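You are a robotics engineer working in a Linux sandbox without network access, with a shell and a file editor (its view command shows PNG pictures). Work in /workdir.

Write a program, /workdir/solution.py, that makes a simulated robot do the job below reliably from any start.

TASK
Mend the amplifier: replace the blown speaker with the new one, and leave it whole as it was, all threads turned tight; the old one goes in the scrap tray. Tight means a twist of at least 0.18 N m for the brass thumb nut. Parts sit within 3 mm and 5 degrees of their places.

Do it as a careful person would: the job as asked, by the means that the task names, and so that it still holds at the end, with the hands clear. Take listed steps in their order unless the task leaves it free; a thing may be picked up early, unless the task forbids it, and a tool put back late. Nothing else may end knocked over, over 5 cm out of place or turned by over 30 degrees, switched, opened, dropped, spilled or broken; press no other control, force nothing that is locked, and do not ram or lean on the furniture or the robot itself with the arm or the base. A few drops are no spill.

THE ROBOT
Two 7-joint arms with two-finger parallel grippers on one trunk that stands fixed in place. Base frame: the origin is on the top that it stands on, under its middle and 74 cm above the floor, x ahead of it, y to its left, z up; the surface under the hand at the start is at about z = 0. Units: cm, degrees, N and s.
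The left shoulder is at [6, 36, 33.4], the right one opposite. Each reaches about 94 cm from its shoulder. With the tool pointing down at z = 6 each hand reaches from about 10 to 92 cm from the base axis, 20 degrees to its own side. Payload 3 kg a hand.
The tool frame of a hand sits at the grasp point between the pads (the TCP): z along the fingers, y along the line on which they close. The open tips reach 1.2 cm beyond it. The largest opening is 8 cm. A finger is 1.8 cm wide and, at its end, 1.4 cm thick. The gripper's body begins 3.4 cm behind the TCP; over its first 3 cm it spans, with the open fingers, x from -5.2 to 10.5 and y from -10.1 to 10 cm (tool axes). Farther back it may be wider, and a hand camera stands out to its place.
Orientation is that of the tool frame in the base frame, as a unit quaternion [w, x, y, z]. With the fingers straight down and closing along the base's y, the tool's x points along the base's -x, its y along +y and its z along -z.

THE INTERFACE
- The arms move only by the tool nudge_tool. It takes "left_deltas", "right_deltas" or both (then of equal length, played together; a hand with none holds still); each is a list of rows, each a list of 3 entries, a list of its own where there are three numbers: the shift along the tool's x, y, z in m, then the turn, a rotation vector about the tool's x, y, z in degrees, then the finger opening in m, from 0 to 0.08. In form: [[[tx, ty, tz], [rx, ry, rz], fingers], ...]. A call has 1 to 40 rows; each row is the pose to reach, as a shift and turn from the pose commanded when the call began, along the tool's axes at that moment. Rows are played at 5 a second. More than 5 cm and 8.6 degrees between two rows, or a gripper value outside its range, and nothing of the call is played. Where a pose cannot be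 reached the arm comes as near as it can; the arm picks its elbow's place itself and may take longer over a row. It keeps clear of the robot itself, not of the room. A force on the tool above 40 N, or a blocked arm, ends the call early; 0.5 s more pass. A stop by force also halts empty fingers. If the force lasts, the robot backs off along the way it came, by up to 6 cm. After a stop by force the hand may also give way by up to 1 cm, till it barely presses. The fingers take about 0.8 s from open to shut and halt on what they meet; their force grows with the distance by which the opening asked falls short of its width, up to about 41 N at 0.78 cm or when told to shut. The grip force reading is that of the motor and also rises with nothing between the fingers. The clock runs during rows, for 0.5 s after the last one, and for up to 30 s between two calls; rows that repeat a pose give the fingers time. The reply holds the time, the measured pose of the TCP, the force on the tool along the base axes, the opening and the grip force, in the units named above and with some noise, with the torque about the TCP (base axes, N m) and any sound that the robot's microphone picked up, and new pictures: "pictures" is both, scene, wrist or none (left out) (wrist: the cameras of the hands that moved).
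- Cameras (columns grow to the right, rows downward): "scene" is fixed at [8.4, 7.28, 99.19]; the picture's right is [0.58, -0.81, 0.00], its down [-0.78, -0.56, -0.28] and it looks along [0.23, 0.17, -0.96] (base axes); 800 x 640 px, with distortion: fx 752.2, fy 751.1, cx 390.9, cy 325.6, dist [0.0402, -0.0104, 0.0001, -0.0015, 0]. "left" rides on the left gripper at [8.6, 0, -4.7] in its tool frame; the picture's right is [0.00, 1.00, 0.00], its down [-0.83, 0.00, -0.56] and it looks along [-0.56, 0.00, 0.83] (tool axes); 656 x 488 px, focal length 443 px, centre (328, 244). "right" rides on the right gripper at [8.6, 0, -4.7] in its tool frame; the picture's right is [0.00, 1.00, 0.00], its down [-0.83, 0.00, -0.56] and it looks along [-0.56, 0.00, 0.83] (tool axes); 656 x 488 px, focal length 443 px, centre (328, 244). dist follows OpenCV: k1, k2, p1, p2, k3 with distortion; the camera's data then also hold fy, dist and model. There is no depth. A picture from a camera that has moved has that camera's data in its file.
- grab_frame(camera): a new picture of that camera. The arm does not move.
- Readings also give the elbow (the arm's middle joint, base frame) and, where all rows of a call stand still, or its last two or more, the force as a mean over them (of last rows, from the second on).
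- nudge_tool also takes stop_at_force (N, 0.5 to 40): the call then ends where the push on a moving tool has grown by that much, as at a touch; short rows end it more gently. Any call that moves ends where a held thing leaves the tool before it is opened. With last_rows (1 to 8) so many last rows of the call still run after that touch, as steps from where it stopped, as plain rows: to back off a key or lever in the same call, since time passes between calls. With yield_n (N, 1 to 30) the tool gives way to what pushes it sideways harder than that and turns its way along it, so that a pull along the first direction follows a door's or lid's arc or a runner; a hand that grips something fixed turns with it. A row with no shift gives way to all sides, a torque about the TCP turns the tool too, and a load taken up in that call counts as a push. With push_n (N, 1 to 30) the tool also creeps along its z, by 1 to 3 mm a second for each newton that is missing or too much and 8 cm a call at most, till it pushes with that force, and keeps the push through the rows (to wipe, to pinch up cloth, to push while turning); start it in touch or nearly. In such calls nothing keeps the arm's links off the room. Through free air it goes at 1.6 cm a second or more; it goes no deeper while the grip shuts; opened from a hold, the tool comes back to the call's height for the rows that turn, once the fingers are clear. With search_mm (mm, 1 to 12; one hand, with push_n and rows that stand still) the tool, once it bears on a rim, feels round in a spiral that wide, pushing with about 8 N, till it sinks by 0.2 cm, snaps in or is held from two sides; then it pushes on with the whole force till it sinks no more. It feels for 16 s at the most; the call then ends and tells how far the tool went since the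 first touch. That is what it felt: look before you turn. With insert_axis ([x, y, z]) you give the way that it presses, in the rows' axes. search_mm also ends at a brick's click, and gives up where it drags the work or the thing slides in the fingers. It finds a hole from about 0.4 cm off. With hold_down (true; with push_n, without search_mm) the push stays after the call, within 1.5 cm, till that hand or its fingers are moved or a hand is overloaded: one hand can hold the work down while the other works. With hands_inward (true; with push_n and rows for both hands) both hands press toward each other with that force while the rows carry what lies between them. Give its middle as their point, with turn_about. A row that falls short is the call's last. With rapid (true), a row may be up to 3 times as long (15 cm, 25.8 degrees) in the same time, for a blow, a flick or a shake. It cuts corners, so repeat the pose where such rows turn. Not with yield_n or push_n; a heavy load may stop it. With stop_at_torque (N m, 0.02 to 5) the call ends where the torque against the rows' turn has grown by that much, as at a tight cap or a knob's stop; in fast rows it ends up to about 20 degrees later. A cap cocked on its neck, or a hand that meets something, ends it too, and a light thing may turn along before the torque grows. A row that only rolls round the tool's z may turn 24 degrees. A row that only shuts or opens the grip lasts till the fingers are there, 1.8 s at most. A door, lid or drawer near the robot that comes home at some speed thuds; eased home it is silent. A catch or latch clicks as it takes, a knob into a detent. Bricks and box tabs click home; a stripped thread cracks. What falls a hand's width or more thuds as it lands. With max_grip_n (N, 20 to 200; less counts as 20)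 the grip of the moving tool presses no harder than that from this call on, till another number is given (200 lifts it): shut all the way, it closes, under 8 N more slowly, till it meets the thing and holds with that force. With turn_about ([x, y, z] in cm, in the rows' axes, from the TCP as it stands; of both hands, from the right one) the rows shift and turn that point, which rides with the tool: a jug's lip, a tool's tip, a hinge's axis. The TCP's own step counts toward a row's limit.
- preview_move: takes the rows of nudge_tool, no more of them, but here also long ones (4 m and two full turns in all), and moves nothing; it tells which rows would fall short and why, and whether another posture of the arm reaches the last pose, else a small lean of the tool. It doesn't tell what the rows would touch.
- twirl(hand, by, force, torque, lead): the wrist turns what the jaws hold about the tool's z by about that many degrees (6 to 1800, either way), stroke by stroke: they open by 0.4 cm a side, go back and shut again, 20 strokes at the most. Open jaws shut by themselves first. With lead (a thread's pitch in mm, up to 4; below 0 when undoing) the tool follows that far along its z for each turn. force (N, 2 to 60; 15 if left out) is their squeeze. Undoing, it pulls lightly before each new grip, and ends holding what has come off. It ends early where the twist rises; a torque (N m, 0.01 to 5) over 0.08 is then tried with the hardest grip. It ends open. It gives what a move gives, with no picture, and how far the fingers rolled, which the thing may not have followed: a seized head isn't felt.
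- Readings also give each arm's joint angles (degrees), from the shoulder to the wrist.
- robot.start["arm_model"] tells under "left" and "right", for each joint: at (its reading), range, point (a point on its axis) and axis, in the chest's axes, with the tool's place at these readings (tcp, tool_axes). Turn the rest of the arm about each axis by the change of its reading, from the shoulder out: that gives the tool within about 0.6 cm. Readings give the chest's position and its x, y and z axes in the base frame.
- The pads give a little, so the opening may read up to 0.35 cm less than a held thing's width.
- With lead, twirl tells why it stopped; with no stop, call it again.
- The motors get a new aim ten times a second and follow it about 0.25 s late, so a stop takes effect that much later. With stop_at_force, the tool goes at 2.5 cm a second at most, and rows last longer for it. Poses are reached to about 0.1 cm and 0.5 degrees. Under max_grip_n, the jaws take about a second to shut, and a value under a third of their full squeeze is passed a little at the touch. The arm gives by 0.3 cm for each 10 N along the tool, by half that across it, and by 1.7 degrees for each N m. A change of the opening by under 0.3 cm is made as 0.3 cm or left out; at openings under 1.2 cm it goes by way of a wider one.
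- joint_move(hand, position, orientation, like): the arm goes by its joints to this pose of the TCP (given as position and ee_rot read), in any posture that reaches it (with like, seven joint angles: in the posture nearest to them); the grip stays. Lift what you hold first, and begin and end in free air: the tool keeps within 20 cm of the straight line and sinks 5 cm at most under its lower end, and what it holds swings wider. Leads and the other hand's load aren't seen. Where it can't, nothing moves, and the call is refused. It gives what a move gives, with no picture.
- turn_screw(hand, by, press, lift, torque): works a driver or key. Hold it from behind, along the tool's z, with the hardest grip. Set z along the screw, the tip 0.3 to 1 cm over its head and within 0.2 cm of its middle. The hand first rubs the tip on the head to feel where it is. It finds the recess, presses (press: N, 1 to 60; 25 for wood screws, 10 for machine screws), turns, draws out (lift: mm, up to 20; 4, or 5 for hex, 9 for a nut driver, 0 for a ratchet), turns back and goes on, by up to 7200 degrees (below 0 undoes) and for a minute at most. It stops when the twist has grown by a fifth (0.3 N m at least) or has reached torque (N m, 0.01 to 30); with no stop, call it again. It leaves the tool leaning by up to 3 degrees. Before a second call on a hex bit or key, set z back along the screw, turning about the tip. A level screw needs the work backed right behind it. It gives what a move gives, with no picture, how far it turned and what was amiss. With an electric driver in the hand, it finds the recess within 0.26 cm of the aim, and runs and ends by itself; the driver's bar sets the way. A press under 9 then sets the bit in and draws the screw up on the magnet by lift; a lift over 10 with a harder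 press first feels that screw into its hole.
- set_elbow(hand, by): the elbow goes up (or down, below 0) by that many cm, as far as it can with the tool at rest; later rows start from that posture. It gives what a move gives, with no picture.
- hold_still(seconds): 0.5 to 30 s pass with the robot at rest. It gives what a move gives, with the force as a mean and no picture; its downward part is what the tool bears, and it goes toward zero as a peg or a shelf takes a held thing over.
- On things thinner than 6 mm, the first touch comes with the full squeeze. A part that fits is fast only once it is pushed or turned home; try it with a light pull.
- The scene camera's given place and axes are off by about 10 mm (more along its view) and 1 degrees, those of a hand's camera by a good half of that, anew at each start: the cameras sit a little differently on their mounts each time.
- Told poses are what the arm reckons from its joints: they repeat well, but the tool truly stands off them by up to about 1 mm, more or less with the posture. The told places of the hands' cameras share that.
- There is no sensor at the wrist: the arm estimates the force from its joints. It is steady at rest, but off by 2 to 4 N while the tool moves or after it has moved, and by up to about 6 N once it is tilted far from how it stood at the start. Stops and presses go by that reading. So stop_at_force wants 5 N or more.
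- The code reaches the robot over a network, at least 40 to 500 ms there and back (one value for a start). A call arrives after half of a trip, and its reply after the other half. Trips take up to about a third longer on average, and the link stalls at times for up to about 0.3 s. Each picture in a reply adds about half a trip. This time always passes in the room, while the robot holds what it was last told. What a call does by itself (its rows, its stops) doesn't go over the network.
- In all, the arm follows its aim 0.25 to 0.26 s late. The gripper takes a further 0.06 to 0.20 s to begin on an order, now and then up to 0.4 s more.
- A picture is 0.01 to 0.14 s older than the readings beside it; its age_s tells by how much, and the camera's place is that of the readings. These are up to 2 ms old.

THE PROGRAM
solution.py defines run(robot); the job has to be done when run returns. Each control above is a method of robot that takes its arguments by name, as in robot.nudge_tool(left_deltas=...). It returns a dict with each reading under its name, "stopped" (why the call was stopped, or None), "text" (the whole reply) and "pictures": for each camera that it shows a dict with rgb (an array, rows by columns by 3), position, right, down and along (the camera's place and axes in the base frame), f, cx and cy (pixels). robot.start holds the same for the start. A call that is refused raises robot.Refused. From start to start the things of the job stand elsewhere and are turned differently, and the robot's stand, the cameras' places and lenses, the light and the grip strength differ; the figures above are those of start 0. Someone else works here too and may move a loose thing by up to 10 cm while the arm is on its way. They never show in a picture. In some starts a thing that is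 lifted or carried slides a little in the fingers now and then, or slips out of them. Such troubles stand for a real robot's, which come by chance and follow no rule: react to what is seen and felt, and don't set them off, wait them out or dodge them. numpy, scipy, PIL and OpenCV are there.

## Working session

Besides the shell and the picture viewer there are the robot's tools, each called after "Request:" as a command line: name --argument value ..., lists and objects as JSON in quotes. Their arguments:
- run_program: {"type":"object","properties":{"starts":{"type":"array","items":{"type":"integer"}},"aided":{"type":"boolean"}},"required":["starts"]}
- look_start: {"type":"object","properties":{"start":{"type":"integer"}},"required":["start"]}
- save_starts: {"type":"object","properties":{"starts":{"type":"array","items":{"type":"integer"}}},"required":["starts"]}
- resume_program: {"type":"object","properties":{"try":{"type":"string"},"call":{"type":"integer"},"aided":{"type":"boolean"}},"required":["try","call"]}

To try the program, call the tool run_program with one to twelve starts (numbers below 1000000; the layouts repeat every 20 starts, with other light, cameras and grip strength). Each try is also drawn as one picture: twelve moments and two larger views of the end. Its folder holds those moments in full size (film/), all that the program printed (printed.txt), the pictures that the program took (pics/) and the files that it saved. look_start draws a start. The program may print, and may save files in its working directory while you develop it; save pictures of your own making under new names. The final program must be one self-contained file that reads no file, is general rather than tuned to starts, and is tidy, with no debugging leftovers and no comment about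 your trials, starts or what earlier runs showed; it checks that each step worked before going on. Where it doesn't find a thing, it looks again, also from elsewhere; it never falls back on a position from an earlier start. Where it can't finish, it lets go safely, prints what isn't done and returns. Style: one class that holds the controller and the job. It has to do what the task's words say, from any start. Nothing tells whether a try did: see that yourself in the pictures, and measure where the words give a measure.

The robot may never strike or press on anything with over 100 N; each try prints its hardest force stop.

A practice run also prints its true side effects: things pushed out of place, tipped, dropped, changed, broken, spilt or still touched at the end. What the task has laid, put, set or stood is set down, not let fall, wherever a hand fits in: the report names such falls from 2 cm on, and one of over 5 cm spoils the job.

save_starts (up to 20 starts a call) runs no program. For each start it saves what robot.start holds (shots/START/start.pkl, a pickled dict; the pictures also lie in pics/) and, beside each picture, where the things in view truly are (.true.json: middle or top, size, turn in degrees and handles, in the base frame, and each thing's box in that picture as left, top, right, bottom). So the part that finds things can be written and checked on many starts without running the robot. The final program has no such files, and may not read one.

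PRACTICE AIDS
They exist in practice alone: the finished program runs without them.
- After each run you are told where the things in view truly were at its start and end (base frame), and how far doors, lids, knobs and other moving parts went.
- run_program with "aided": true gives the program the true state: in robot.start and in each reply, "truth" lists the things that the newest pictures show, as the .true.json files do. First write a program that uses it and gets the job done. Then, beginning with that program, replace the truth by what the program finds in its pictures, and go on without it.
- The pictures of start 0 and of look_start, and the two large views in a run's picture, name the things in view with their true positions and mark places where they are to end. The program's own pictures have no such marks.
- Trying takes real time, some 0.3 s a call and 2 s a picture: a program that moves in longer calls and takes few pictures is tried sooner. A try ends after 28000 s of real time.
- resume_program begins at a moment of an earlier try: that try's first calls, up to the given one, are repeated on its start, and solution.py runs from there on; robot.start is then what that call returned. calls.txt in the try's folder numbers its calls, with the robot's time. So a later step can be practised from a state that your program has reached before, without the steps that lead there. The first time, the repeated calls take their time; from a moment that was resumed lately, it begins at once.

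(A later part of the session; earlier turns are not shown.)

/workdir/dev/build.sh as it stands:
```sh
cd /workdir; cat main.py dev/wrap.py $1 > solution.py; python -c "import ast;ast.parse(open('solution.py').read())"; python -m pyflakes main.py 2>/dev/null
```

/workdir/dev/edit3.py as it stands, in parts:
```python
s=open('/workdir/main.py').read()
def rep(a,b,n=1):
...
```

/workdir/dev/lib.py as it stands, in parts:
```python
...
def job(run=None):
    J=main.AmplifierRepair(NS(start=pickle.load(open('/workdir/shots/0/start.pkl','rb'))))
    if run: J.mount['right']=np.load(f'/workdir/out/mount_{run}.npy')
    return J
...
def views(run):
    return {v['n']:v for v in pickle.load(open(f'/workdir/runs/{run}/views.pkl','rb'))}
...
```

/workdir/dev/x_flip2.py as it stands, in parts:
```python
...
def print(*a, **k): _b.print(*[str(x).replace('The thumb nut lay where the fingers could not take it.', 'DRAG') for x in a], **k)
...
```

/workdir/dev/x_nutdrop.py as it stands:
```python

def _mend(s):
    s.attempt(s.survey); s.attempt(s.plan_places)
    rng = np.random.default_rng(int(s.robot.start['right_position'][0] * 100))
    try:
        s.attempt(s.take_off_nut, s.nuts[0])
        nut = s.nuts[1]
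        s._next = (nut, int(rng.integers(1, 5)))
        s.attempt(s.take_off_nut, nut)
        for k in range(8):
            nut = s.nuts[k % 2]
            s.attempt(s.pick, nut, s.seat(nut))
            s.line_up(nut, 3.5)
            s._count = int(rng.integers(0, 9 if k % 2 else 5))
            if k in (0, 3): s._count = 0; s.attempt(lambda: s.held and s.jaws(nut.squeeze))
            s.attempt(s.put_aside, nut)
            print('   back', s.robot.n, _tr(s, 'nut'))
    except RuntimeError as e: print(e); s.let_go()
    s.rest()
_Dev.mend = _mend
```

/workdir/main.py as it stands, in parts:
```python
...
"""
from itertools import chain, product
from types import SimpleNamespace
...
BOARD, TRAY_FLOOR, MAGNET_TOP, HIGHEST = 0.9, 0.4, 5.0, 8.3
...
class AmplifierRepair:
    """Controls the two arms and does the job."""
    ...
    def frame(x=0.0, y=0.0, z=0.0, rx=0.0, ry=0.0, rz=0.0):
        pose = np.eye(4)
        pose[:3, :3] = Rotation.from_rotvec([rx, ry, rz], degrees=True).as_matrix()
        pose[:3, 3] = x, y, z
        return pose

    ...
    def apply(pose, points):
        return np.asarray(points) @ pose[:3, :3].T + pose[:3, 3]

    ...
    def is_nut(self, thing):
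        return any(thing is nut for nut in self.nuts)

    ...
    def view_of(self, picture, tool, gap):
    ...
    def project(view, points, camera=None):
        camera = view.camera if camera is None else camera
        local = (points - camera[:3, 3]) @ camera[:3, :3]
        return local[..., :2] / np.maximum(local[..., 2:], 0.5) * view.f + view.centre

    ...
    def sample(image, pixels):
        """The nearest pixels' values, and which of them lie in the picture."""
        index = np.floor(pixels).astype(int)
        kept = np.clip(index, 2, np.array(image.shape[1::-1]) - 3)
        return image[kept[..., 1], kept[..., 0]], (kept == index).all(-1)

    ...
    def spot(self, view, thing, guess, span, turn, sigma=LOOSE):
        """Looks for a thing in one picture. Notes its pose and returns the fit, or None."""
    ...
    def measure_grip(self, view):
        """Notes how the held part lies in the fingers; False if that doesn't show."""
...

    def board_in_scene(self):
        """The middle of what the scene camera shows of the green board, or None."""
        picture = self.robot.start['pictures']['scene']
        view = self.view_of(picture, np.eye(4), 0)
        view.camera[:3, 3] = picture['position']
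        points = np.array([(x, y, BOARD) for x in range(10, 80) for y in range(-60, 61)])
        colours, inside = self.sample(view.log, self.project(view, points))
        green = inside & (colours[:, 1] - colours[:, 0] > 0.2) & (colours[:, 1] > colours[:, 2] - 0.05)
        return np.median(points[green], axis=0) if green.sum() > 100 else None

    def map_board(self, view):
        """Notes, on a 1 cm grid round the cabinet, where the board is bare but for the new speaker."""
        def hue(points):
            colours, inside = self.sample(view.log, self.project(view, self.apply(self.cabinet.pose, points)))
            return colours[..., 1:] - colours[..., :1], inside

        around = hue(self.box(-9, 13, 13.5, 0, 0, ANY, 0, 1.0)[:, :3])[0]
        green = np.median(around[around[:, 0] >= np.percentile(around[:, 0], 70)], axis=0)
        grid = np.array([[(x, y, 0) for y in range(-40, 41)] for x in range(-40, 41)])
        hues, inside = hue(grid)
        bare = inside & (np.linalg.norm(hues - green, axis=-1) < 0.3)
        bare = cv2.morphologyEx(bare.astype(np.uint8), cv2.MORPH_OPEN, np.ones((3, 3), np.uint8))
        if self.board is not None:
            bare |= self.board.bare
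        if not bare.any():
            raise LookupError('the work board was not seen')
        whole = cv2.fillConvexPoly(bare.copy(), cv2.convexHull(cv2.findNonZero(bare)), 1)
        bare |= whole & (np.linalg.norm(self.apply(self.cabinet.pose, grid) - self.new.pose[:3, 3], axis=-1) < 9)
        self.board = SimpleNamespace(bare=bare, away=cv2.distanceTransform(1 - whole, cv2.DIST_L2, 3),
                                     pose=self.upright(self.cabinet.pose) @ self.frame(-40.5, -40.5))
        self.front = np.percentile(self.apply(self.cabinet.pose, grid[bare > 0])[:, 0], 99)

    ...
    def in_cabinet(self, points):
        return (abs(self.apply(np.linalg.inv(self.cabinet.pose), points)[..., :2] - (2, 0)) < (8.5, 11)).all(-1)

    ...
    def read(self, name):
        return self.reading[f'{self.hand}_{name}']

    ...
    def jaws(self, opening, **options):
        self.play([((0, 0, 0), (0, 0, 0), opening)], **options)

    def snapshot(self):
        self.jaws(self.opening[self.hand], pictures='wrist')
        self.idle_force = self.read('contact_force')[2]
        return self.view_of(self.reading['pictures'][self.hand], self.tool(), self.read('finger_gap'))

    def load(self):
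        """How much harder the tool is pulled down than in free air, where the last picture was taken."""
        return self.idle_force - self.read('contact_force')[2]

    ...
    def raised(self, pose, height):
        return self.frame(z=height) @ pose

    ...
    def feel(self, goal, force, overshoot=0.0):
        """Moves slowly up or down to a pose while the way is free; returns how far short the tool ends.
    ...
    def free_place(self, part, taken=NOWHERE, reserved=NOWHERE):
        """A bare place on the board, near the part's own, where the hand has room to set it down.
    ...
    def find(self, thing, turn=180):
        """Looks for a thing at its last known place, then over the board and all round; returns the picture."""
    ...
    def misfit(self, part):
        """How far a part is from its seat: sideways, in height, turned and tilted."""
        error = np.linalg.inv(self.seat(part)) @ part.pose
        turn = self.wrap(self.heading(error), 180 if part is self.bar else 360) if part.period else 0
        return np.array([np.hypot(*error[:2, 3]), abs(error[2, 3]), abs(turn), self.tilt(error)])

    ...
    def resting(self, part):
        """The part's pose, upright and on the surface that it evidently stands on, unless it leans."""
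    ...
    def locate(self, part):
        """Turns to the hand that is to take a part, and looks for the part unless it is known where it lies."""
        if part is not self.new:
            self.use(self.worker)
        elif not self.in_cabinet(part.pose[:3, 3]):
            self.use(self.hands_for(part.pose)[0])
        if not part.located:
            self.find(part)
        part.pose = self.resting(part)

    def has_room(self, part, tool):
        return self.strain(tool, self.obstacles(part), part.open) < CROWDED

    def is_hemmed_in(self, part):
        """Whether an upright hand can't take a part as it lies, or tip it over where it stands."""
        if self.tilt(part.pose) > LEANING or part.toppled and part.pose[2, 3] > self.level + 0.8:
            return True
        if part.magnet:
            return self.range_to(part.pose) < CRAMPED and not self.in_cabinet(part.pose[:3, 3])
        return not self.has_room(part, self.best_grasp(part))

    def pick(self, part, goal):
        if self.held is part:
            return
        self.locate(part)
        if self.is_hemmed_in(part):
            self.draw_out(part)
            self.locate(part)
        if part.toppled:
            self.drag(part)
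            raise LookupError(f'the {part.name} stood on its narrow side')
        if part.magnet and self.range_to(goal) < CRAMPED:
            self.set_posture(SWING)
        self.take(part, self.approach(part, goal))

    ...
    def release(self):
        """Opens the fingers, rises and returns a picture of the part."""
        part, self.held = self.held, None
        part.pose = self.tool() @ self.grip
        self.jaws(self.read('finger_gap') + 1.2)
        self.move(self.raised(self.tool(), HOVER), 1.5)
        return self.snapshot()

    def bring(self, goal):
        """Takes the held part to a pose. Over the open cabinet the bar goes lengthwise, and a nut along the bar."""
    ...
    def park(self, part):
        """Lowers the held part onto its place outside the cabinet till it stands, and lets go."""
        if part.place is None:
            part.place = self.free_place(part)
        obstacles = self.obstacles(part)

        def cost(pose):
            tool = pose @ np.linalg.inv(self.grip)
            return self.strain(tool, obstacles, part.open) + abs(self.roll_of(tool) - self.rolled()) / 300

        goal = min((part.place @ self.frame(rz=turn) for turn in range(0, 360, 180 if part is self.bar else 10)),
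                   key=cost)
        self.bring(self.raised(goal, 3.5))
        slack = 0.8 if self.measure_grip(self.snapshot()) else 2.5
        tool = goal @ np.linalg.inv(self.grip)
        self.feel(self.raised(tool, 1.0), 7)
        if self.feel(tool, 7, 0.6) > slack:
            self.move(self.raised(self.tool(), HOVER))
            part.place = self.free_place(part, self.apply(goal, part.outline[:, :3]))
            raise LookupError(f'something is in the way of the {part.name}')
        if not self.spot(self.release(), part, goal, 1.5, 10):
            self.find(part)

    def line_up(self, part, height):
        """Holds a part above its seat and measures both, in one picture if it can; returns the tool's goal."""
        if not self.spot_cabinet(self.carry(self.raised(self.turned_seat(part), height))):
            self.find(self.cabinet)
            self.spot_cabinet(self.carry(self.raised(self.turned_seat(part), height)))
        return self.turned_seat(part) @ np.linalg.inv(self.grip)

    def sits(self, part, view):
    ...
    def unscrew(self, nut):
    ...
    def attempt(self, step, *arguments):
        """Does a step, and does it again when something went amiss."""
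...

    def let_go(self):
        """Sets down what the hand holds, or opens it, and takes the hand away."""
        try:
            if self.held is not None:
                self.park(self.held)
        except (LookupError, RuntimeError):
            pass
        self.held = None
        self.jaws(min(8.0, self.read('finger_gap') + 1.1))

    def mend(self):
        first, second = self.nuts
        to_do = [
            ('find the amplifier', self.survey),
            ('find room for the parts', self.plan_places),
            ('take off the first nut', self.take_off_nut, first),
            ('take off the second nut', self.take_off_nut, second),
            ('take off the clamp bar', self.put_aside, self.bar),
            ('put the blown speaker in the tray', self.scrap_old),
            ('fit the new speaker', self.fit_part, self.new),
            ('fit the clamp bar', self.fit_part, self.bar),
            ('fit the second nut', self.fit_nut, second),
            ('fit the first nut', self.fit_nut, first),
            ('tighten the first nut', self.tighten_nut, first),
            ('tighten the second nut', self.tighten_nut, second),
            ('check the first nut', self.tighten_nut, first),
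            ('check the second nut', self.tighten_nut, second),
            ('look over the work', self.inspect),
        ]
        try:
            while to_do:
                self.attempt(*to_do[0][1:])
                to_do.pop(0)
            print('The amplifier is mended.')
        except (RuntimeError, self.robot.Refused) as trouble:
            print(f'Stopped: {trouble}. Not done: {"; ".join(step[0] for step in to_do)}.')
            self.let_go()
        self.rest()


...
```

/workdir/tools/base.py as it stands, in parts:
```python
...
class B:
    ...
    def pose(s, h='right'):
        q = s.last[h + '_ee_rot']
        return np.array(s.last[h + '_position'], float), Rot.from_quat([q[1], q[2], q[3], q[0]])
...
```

View /workdir/out/a.jpg

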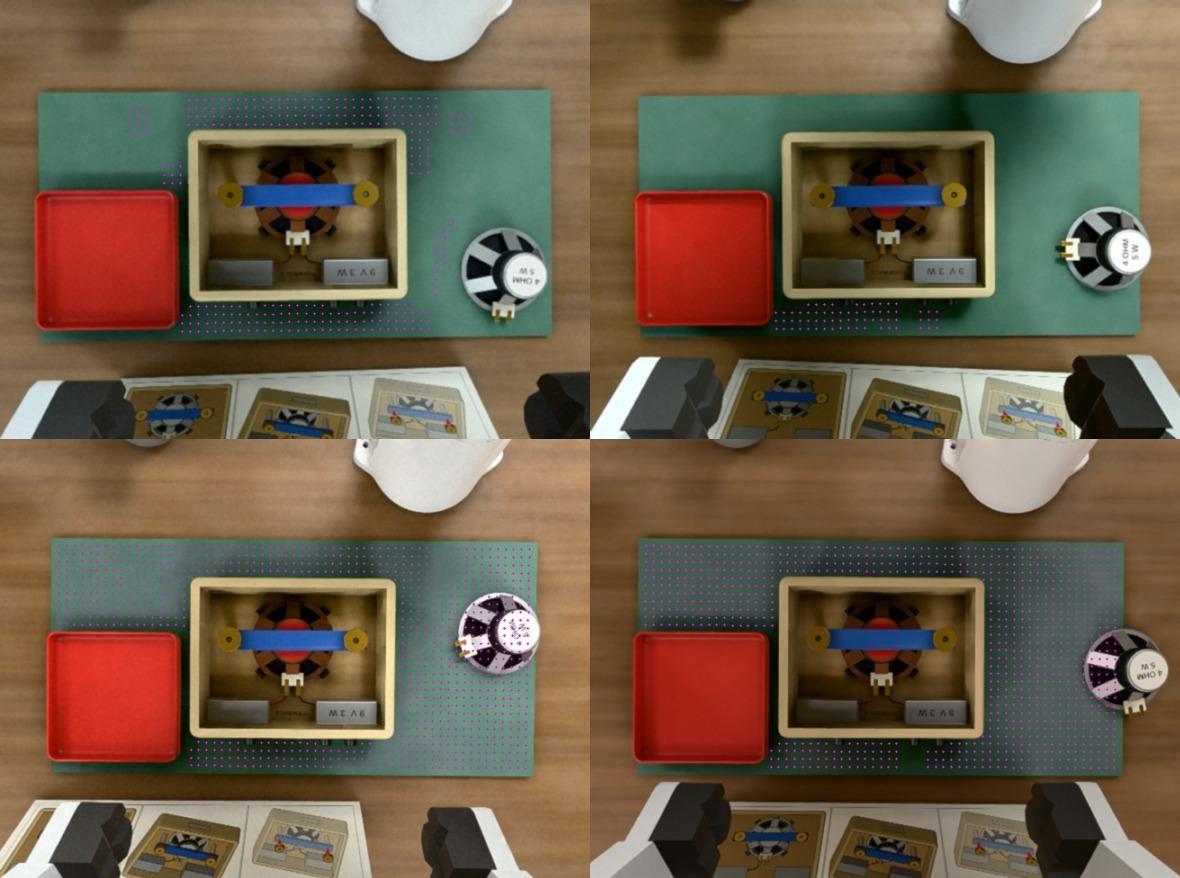

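```bash
cd /workdir && python - <<'E'
s=open('main.py').read()
i=s.index("    def board_in_scene(self):"); j=s.index("        bare = cv2.morphologyEx(")
s=s[:i]+'''    def is_green(self, view, points):
        colours, inside = self.sample(view.log, self.project(view, points))
        red, green, blue = np.moveaxis(colours, -1, 0)
        return inside & (green > red + 0.18) & (green > blue)

    def board_in_scene(self):
        """The middle of what the scene camera shows of the green board, or None."""
        picture = self.robot.start['pictures']['scene']
        view = self.view_of(picture, np.eye(4), 0)
        view.camera[:3, 3] = picture['position']
        points = np.array([(x, y, BOARD) for x in range(10, 80) for y in range(-60, 61)])
        green = self.is_green(view, points)
        return np.median(points[green], axis=0) if green.sum() > 100 else None

    def map_board(self, view):
        """Notes, on a 1 cm grid round the cabinet, where the board is bare but for the new speaker."""
        grid = np.array([[(x, y, 0) for y in range(-40, 41)] for x in range(-40, 41)])
        bare = self.is_green(view, self.apply(self.cabinet.pose, grid))
'''+s[j:]
open('main.py','w').write(s)
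E
cd dev && cat > t_b4.py <<'E'
from lib import *
import glob,os,json
from main import *
rows=[]
def stat(name,J,v):
    g=np.array([(x,y,0.9) for x in np.arange(5,62,.5) for y in np.arange(-25,62,.5)])
    c,ins=J.sample(v.log,J.project(v,g)); gr=c[:,1]-c[:,0]; gb=c[:,1]-c[:,2]
    on=ins&(g[:,0]>18)&(g[:,0]<21)&(g[:,1]>-11)&(g[:,1]<40)|ins&(g[:,0]>18)&(g[:,0]<27.5)&(g[:,1]>-11)&(g[:,1]<4)
    off=ins&((g[:,0]<16)|(g[:,0]>48)|(g[:,1]<-13)|(g[:,1]>51))
    rows.append((name,*np.percentile(gr[on],[1,50]),*np.percentile(gb[on],[1,50]),np.percentile(gr[off],99.5),J.is_green(v,g)[on].mean(),J.is_green(v,g)[off].sum()/4))
for f in sorted(glob.glob('/workdir/runs/0[1-4]*/views.pkl')):
    r=f.split('/')[-2]
    if r[:3] not in ('016','017','032','042','043','025'): continue
    V=views(r); ns=[n for n in sorted(V) if V[n]['poses']['tray'] is None and V[n]['hand']=='right']
    if not ns: continue
    J=job(); v=load(J,V[ns[-1]]); stat(r,J,v)
A=np.array([r[1:] for r in rows]); print(len(rows)); print('gr1 gr50 gb1 gb50 offgr on off'); print(A.min(0)); print(np.median(A,0)); print(A.max(0))
for r in sorted(rows,key=lambda r:r[-2])[:4]+sorted(rows,key=lambda r:-r[-1])[:4]: print(r[0],np.array(r[1:]))
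for s in range(20):
    J=main.AmplifierRepair(NS(start=pickle.load(open(f'/workdir/shots/{s}/start.pkl','rb')))); print(J.board_in_scene()[:2],end='')
E
python t_b4.py
```

```text
40
gr1 gr50 gb1 gb50 offgr on off
[0.25 0.29 0.06 0.07 0.08 1.   0.  ]
[0.3  0.34 0.13 0.14 0.35 1.   0.  ]
[0.36 0.42 0.19 0.21 0.67 1.   0.  ]
032_start38 [0.36 0.42 0.1  0.11 0.23 1.   0.  ]
016_start21 [0.36 0.41 0.07 0.09 0.2  1.   0.  ]
016_start22 [0.36 0.4  0.06 0.07 0.51 1.   0.  ]
016_start23 [0.32 0.37 0.11 0.13 0.5  1.   0.  ]
016_start21 [0.36 0.41 0.07 0.09 0.2  1.   0.  ]
016_start22 [0.36 0.4  0.06 0.07 0.51 1.   0.  ]
016_start23 [0.32 0.37 0.11 0.13 0.5  1.   0.  ]
016_start24 [0.28 0.32 0.16 0.18 0.11 1.   0.  ]
[28. 27.][28. 29.][28. 25.][25. 26.][22. 26.][27. 32.][28. 25.][27. 30.][24. 26.][24. 27.][26. 27.][26. 31.][26. 26.][26. 25.][26.  27.5][26. 25.][26. 29.][29. 27.][30. 30.][26. 32.]
```

```bash
cd /workdir && cat > dev/edit4.py <<'E'
s=open('/workdir/main.py').read()
def rep(a,b,n=1):
    global s
    assert s.count(a)==n,(s.count(a),a)
    s=s.replace(a,b)
def between(a,b,new):
    global s
    i=s.index(a); j=s.index(b,i); s=s[:i]+new+s[j:]
rep("(green > red + 0.18) & (green > blue)","(green > red + 0.18) & (green > blue - 0.05)")
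rep("""        if not part.located:
            self.find(part)
        part.pose = self.resting(part)
""","""        if not part.located:
            self.find(part)
            if self.in_cabinet(part.pose[:3, 3]):
                self.find(self.cabinet)
        part.pose = self.resting(part)
""")
rep("""        self.locate(part)
        if self.is_hemmed_in(part):
""","""        self.locate(part)
        if self.is_nut(part) and (self.misfit(part)[:2] < (0.5, 1.2)).all():
            return self.unscrew(part)
        if self.is_hemmed_in(part):
""")
between("        goal = min((part.place @ self.frame(rz=turn)","    def line_up(",'''        goal = min((part.place @ self.frame(rz=turn) for turn in range(0, 360, 180 if part is self.bar else 10)),
                   key=cost)
        try:
            self.set_down(goal)
        except LookupError:
            if self.held is part:
                part.place = self.free_place(part, self.apply(goal, part.outline[:, :3]))
            raise
        if not self.spot(self.release(), part, goal, 1.5, 10):
            self.find(part)

    def set_down(self, goal):
        self.bring(self.raised(goal, 3.5))
        slack = 0.8 if self.measure_grip(self.snapshot()) else 2.5
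        tool = goal @ np.linalg.inv(self.grip)
        self.feel(self.raised(tool, 1.0), 7)
        if self.feel(tool, 7, 0.6) > slack:
            raise LookupError(f'something is in the way of the {self.held.name}')

''')
between("    def let_go(self):","    def mend(self):",'''    def let_go(self):
        """Sets down what the hand holds, at its waiting place or else on whatever is below, and opens the hand."""
        def put_down():
            if self.held is not None:
                self.park(self.held)

        with suppress(RuntimeError):
            self.attempt(put_down)
        if self.held is not None:
            self.held = None
            self.feel(self.raised(self.tool(), self.level - self.tool()[2, 3]), 7)
        self.jaws(min(8.0, self.read('finger_gap') + 1.1))

''')
rep("from itertools import","from contextlib import suppress\nfrom itertools import")
open('/workdir/main.py','w').write(s)
E
python dev/edit4.py && sh dev/build.sh "dev/x_slip.py dev/x_nutdrop.py"
```

```text
(no output)
```

Request:
run_program --starts '[103,4,7]' --aided true

```text
start 103: the program ran to its end; ended at 434 s after 192 calls; force stops 0; side effects: none; picture: runs/044_start103/film.png
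truly, at the start (base frame, cm): new speaker middle [39.3, 43.8, 3.4], turned -96.0 degrees; clamp bar middle [30.0, 19.0, 7.6], turned -90.0 degrees; brass thumb nut middle [30.0, 25.8, 8.6], turned -90.0 degrees; brass thumb nut middle [30.0, 12.2, 8.6], turned -90.0 degrees; blown speaker middle [30.4, 19.0, 4.6], turned -90.0 degrees; scrap tray top [37.0, -3.2, 1.3], turned -90.0 degrees; speaker change leaflet middle [60.9, 18.6, 13.3], turned -89.0 degrees; scrap tray middle [37.0, -3.2, 2.0], turned -90.0 degrees; drum pad set volume knob middle [81.1, -7.0, 8.4], turned to 0.0 degrees (shut 0.0, open 270.0); practice amplifier cabinet middle [32.7, 19.0, 4.9], turned -90.0 degrees; blue pedal lead middle [31.4, 65.3, 0.4]; amplifier work board middle [32.0, 19.0, 0.5], turned -90.0 degrees; drum pad set power switch middle [80.6, -22.0, 9.0], turned to -0.0 degrees (shut 0.0, open 36.0); red pedal lead middle [31.4, 73.7, 0.4]
truly, at the end (base frame, cm): new speaker middle [39.3, 43.8, 3.4], turned -96.0 degrees; clamp bar middle [29.9, 18.9, 7.6], turned -90.0 degrees; brass thumb nut middle [25.7, 13.3, 3.1], turned -40.0 degrees; blown speaker middle [30.4, 18.9, 4.6], turned -90.0 degrees; scrap tray top [37.0, -3.2, 1.3], turned -90.0 degrees; yellow pedal lead middle [31.4, -27.3, 0.4]; blue pedal lead middle [31.4, 65.3, 0.4]; red pedal lead middle [31.4, 73.7, 0.4]; green pedal lead middle [31.4, -35.7, 0.4]; scrap tray middle [37.0, -3.2, 2.0], turned -90.0 degrees
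truly, parts that move: drum pad set volume knob turns from 0 (shut) to 270 (open) degrees: 0 at the start, 0 to 0 on the way, 0 at the end; drum pad set power switch turns from 0 (shut) to 36 (open) degrees: -0 at the start, -0 to -0 on the way, -0 at the end
73: The thumb nut slipped out of the fingers.
81: The thumb nut lay where the fingers could not take it.
slip at [29.9 25.8 11.6] 150: The thumb nut slipped out of the fingers.
landed [([29.9, 25.7, 9.2], 168.0, 0), ([26.0, -4.9, 1.5], 112.0, 180)]
slip at [29.8 12.1 13.1] 184: The thumb nut slipped out of the fingers.
landed [([24.1, -9.0, 1.5], 116.0, 0), ([25.7, 13.3, 3.1], -40.0, 19)]
189: the thumb nut lies in the cabinet where the hand cannot reach it
cpu 38

start 4: the program ran to its end; ended at 1165 s after 480 calls; force stops 0; side effects: none; picture: runs/044_start4/film.png
truly, at the start (base frame, cm): new speaker middle [28.9, 44.7, 3.4], turned -159.0 degrees; clamp bar middle [30.0, 19.0, 7.6], turned -90.0 degrees; brass thumb nut middle [30.0, 25.8, 8.6], turned -90.0 degrees; brass thumb nut middle [30.0, 12.2, 8.6], turned -90.0 degrees; blown speaker middle [30.4, 19.0, 4.6], turned -90.0 degrees; scrap tray top [37.0, -3.2, 1.3], turned -90.0 degrees; speaker change leaflet middle [60.3, 6.8, 13.3], turned -90.0 degrees; scrap tray middle [37.0, -3.2, 2.0], turned -90.0 degrees; blue pedal lead middle [31.4, 65.3, 0.4]; practice amplifier cabinet middle [32.6, 19.0, 4.9], turned -90.0 degrees; snare pad middle [95.0, 12.0, 8.5], slid to -0.0 (shut 0.0, open 0.3); red pedal lead middle [31.4, 73.7, 0.4]
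truly, at the end (base frame, cm): new speaker middle [28.9, 44.7, 3.4], turned -159.0 degrees; brass thumb nut middle [25.9, -4.1, 1.5], turned -166.0 degrees; blown speaker middle [30.4, 18.7, 4.6], turned -95.0 degrees; scrap tray top [37.0, -3.2, 1.3], turned -90.0 degrees; yellow pedal lead middle [31.4, -27.3, 0.4]; blue pedal lead middle [31.4, 65.3, 0.4]; green pedal lead middle [31.4, -35.7, 0.4]; red pedal lead middle [31.4, 73.7, 0.4]; scrap tray middle [37.0, -3.2, 2.0], turned -90.0 degrees
truly, parts that move: snare pad slides from 0 (shut) to 3 (open) mm: -0 at the start, -0 to -0 on the way, -0 at the end
slip at [30.  23.4 11.6] 136: The thumb nut slipped out of the fingers.
landed [([30.3, 24.0, 8.6], 152.0, 0), ([26.0, -4.1, 1.5], 97.0, 0)]
slip at [30.  12.1 13. ] 183: The thumb nut slipped out of the fingers.
landed [([23.9, -8.0, 1.5], 88.0, 0), ([30.0, 12.1, 9.2], -95.0, 0)]
   back 204 [([23.9, -8.0, 1.5], 88.0, 0), ([25.9, -4.1, 1.5], -166.0, 0)]
slip at [30.1 22.9 12.7] 217: The thumb nut slipped out of the fingers.
landed [([35.1, 25.2, 3.3], 141.0, 90), ([25.9, -4.1, 1.5], -166.0, 0)]
227: The thumb nut lay where the fingers could not take it.
239: The thumb nut lay where the fingers could not take it.
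261: The thumb nut lay where the fingers could not take it.
279: The thumb nut lay where the fingers could not take it.
301: The thumb nut lay where the fingers could not take it.
311: The thumb nut lay where the fingers could not take it.
331: The thumb nut lay where the fingers could not take it.
343: The thumb nut lay where the fingers could not take it.
365: The thumb nut lay where the fingers could not take it.
375: The thumb nut lay where the fingers could not take it.
385: The thumb nut lay where the fingers could not take it.
395: The thumb nut lay where the fingers could not take it.
413: The thumb nut lay where the fingers could not take it.
423: The thumb nut lay where the fingers could not take it.
433: The thumb nut lay where the fingers could not take it.
445: The thumb nut lay where the fingers could not take it.
455: The thumb nut lay where the fingers could not take it.
465: The thumb nut lay where the fingers could not take it.
477: The thumb nut lay where the fingers could not take it.
a step failed again and again
cpu 290

start 7: the program ran to its end; ended at 620 s after 295 calls; force stops 0; side effects: none; picture: runs/044_start7/film.png
truly, at the start (base frame, cm): new speaker middle [36.3, 45.4, 3.4], turned 180.0 degrees; clamp bar middle [30.0, 19.0, 7.6], turned -90.0 degrees; brass thumb nut middle [30.0, 25.8, 8.6], turned -90.0 degrees; brass thumb nut middle [30.0, 12.2, 8.6], turned -90.0 degrees; blown speaker middle [30.4, 19.0, 4.6], turned -90.0 degrees; scrap tray top [37.0, -3.2, 1.3], turned -90.0 degrees; speaker change leaflet middle [60.5, 20.7, 13.3], turned -93.0 degrees; drum pad set volume knob middle [81.1, -7.0, 8.4], turned to 0.0 degrees (shut 0.0, open 270.0); scrap tray middle [37.0, -3.2, 2.0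], turned -90.0 degrees; drum pad set power switch middle [80.6, -22.0, 9.0], turned to -0.0 degrees (shut 0.0, open 36.0); blue pedal lead middle [31.4, 65.3, 0.4]; practice amplifier cabinet middle [32.7, 19.0, 4.9], turned -90.0 degrees; drum pad set middle [93.0, -3.0, 4.8], turned -90.0 degrees; blue patch plug middle [20.5, 63.2, 0.7], turned -90.0 degrees; amplifier work board middle [32.0, 19.0, 0.5], turned -90.0 degrees; tom pad middle [98.5, -4.5, 8.5], slid to -0.0 (shut 0.0, open 0.3)
truly, at the end (base frame, cm): new speaker middle [36.3, 45.4, 3.4], turned 180.0 degrees; clamp bar middle [30.0, 18.9, 7.6], turned -90.0 degrees; brass thumb nut middle [25.5, 24.6, 2.7], turned -119.0 degrees; brass thumb nut middle [26.1, -4.0, 1.5], turned 21.0 degrees; blown speaker middle [30.4, 18.9, 4.6], turned -90.0 degrees; scrap tray top [37.0, -3.2, 1.3], turned -90.0 degrees; yellow pedal lead middle [31.4, -27.3, 0.4]; blue pedal lead middle [31.4, 65.3, 0.4]; green pedal lead middle [31.4, -35.7, 0.4]; red pedal lead middle [31.4, 73.7, 0.4]; yellow patch plug middle [20.5, -25.2, 0.7], turned -90.0 degrees; scrap tray middle [37.0, -3.2, 2.0], turned -90.0 degrees; blue patch plug middle [20.5, 63.2, 0.7], turned -90.0 degrees; blue patch plug middle [20.5, 67.4, 0.7], turned -90.0 degrees
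truly, parts that move: drum pad set volume knob turns from 0 (shut) to 270 (open) degrees: 0 at the start, 0 to 0 on the way, 0 at the end; drum pad set power switch turns from 0 (shut) to 36 (open) degrees: -0 at the start, -0 to -0 on the way, -0 at the end; tom pad slides from 0 (shut) to 3 (open) mm: -0 at the start, -0 to -0 on the way, -0 at the end
slip at [30.  24.7 11.6] 125: The thumb nut slipped out of the fingers.
landed [([30.4, 22.3, 8.6], -154.0, 180), ([26.2, -4.0, 1.5], -170.0, 0)]
slip at [30.  12.1 13. ] 161: The thumb nut slipped out of the fingers.
landed [([24.2, -8.1, 1.5], -178.0, 180), ([30.0, 12.2, 9.2], -12.0, 0)]
   back 182 [([20.1, -5.1, 1.5], 178.0, 180), ([26.1, -4.0, 1.5], -84.0, 0)]
186: The thumb nut is not where it was.
slip at [30.1 14.7 11.5] 201: The thumb nut slipped out of the fingers.
landed [([29.9, 17.3, 8.6], -97.0, 180), ([26.1, -4.0, 1.5], -84.0, 0)]
   back 219 [([24.2, -8.1, 1.5], -110.0, 180), ([26.1, -4.0, 1.5], -84.0, 0)]
slip at [26.8 -1.3 11.9] 236: The thumb nut slipped out of the fingers.
landed [([24.2, -8.1, 1.5], -110.0, 180), ([27.0, -0.8, 1.5], 91.0, 0)]
244: The thumb nut lay where the fingers could not take it.
   back 262 [([24.2, -8.1, 1.5], -110.0, 180), ([26.1, -4.0, 1.5], 21.0, 0)]
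slip at [29.8 25.7 13. ] 275: The thumb nut slipped out of the fingers.
landed [([25.5, 23.4, 3.2], -130.0, 28), ([26.1, -4.0, 1.5], 21.0, 0)]
287: The thumb nut lay where the fingers could not take it.
292: the thumb nut lies in the cabinet where the hand cannot reach it
cpu 49
```

```bash
cd /workdir; ls; ls dev; wc -l main.py; cp main.py dev/main_v9.py; cat dev/build.sh
```

```text
dev
main.py
out
pics
runs
shots
solution.py
start0
tools
after_torque.py
build.sh
drags.py
edit1.py
edit2.py
edit3.py
edit4.py
kin.py
lib.py
log.py
main_v1.py
main_v2.py
main_v3.py
main_v4.py
main_v5.py
main_v6.py
main_v7.py
main_v8.py
res.py
seg.sh
sum.sh
t1.py
t2.py
t3.py
t4.py
t5.py
t_a.py
t_b.py
t_b2.py
t_b3.py
t_b4.py
t_bar.py
t_barcol.py
t_c.py
t_col.py
t_el.py
t_flip.py
t_grip.py
t_map.py
t_plan.py
t_pull.py
t_share.py
t_show.py
t_tray.py
t_up.py
trouble.py
wrap.py
x_bardrop.py
x_drag.py
x_drop.py
x_drop2.py
x_flip.py
x_flip2.py
x_fric.py
x_hand.py
x_nutdrop.py
x_probe.py
x_slip.py
x_survey.py
x_turn.py
1345 main.py
cd /workdir; cat main.py dev/wrap.py $1 > solution.py; python -c "import ast;ast.parse(open('solution.py').read())"; python -m pyflakes main.py 2>/dev/null
```

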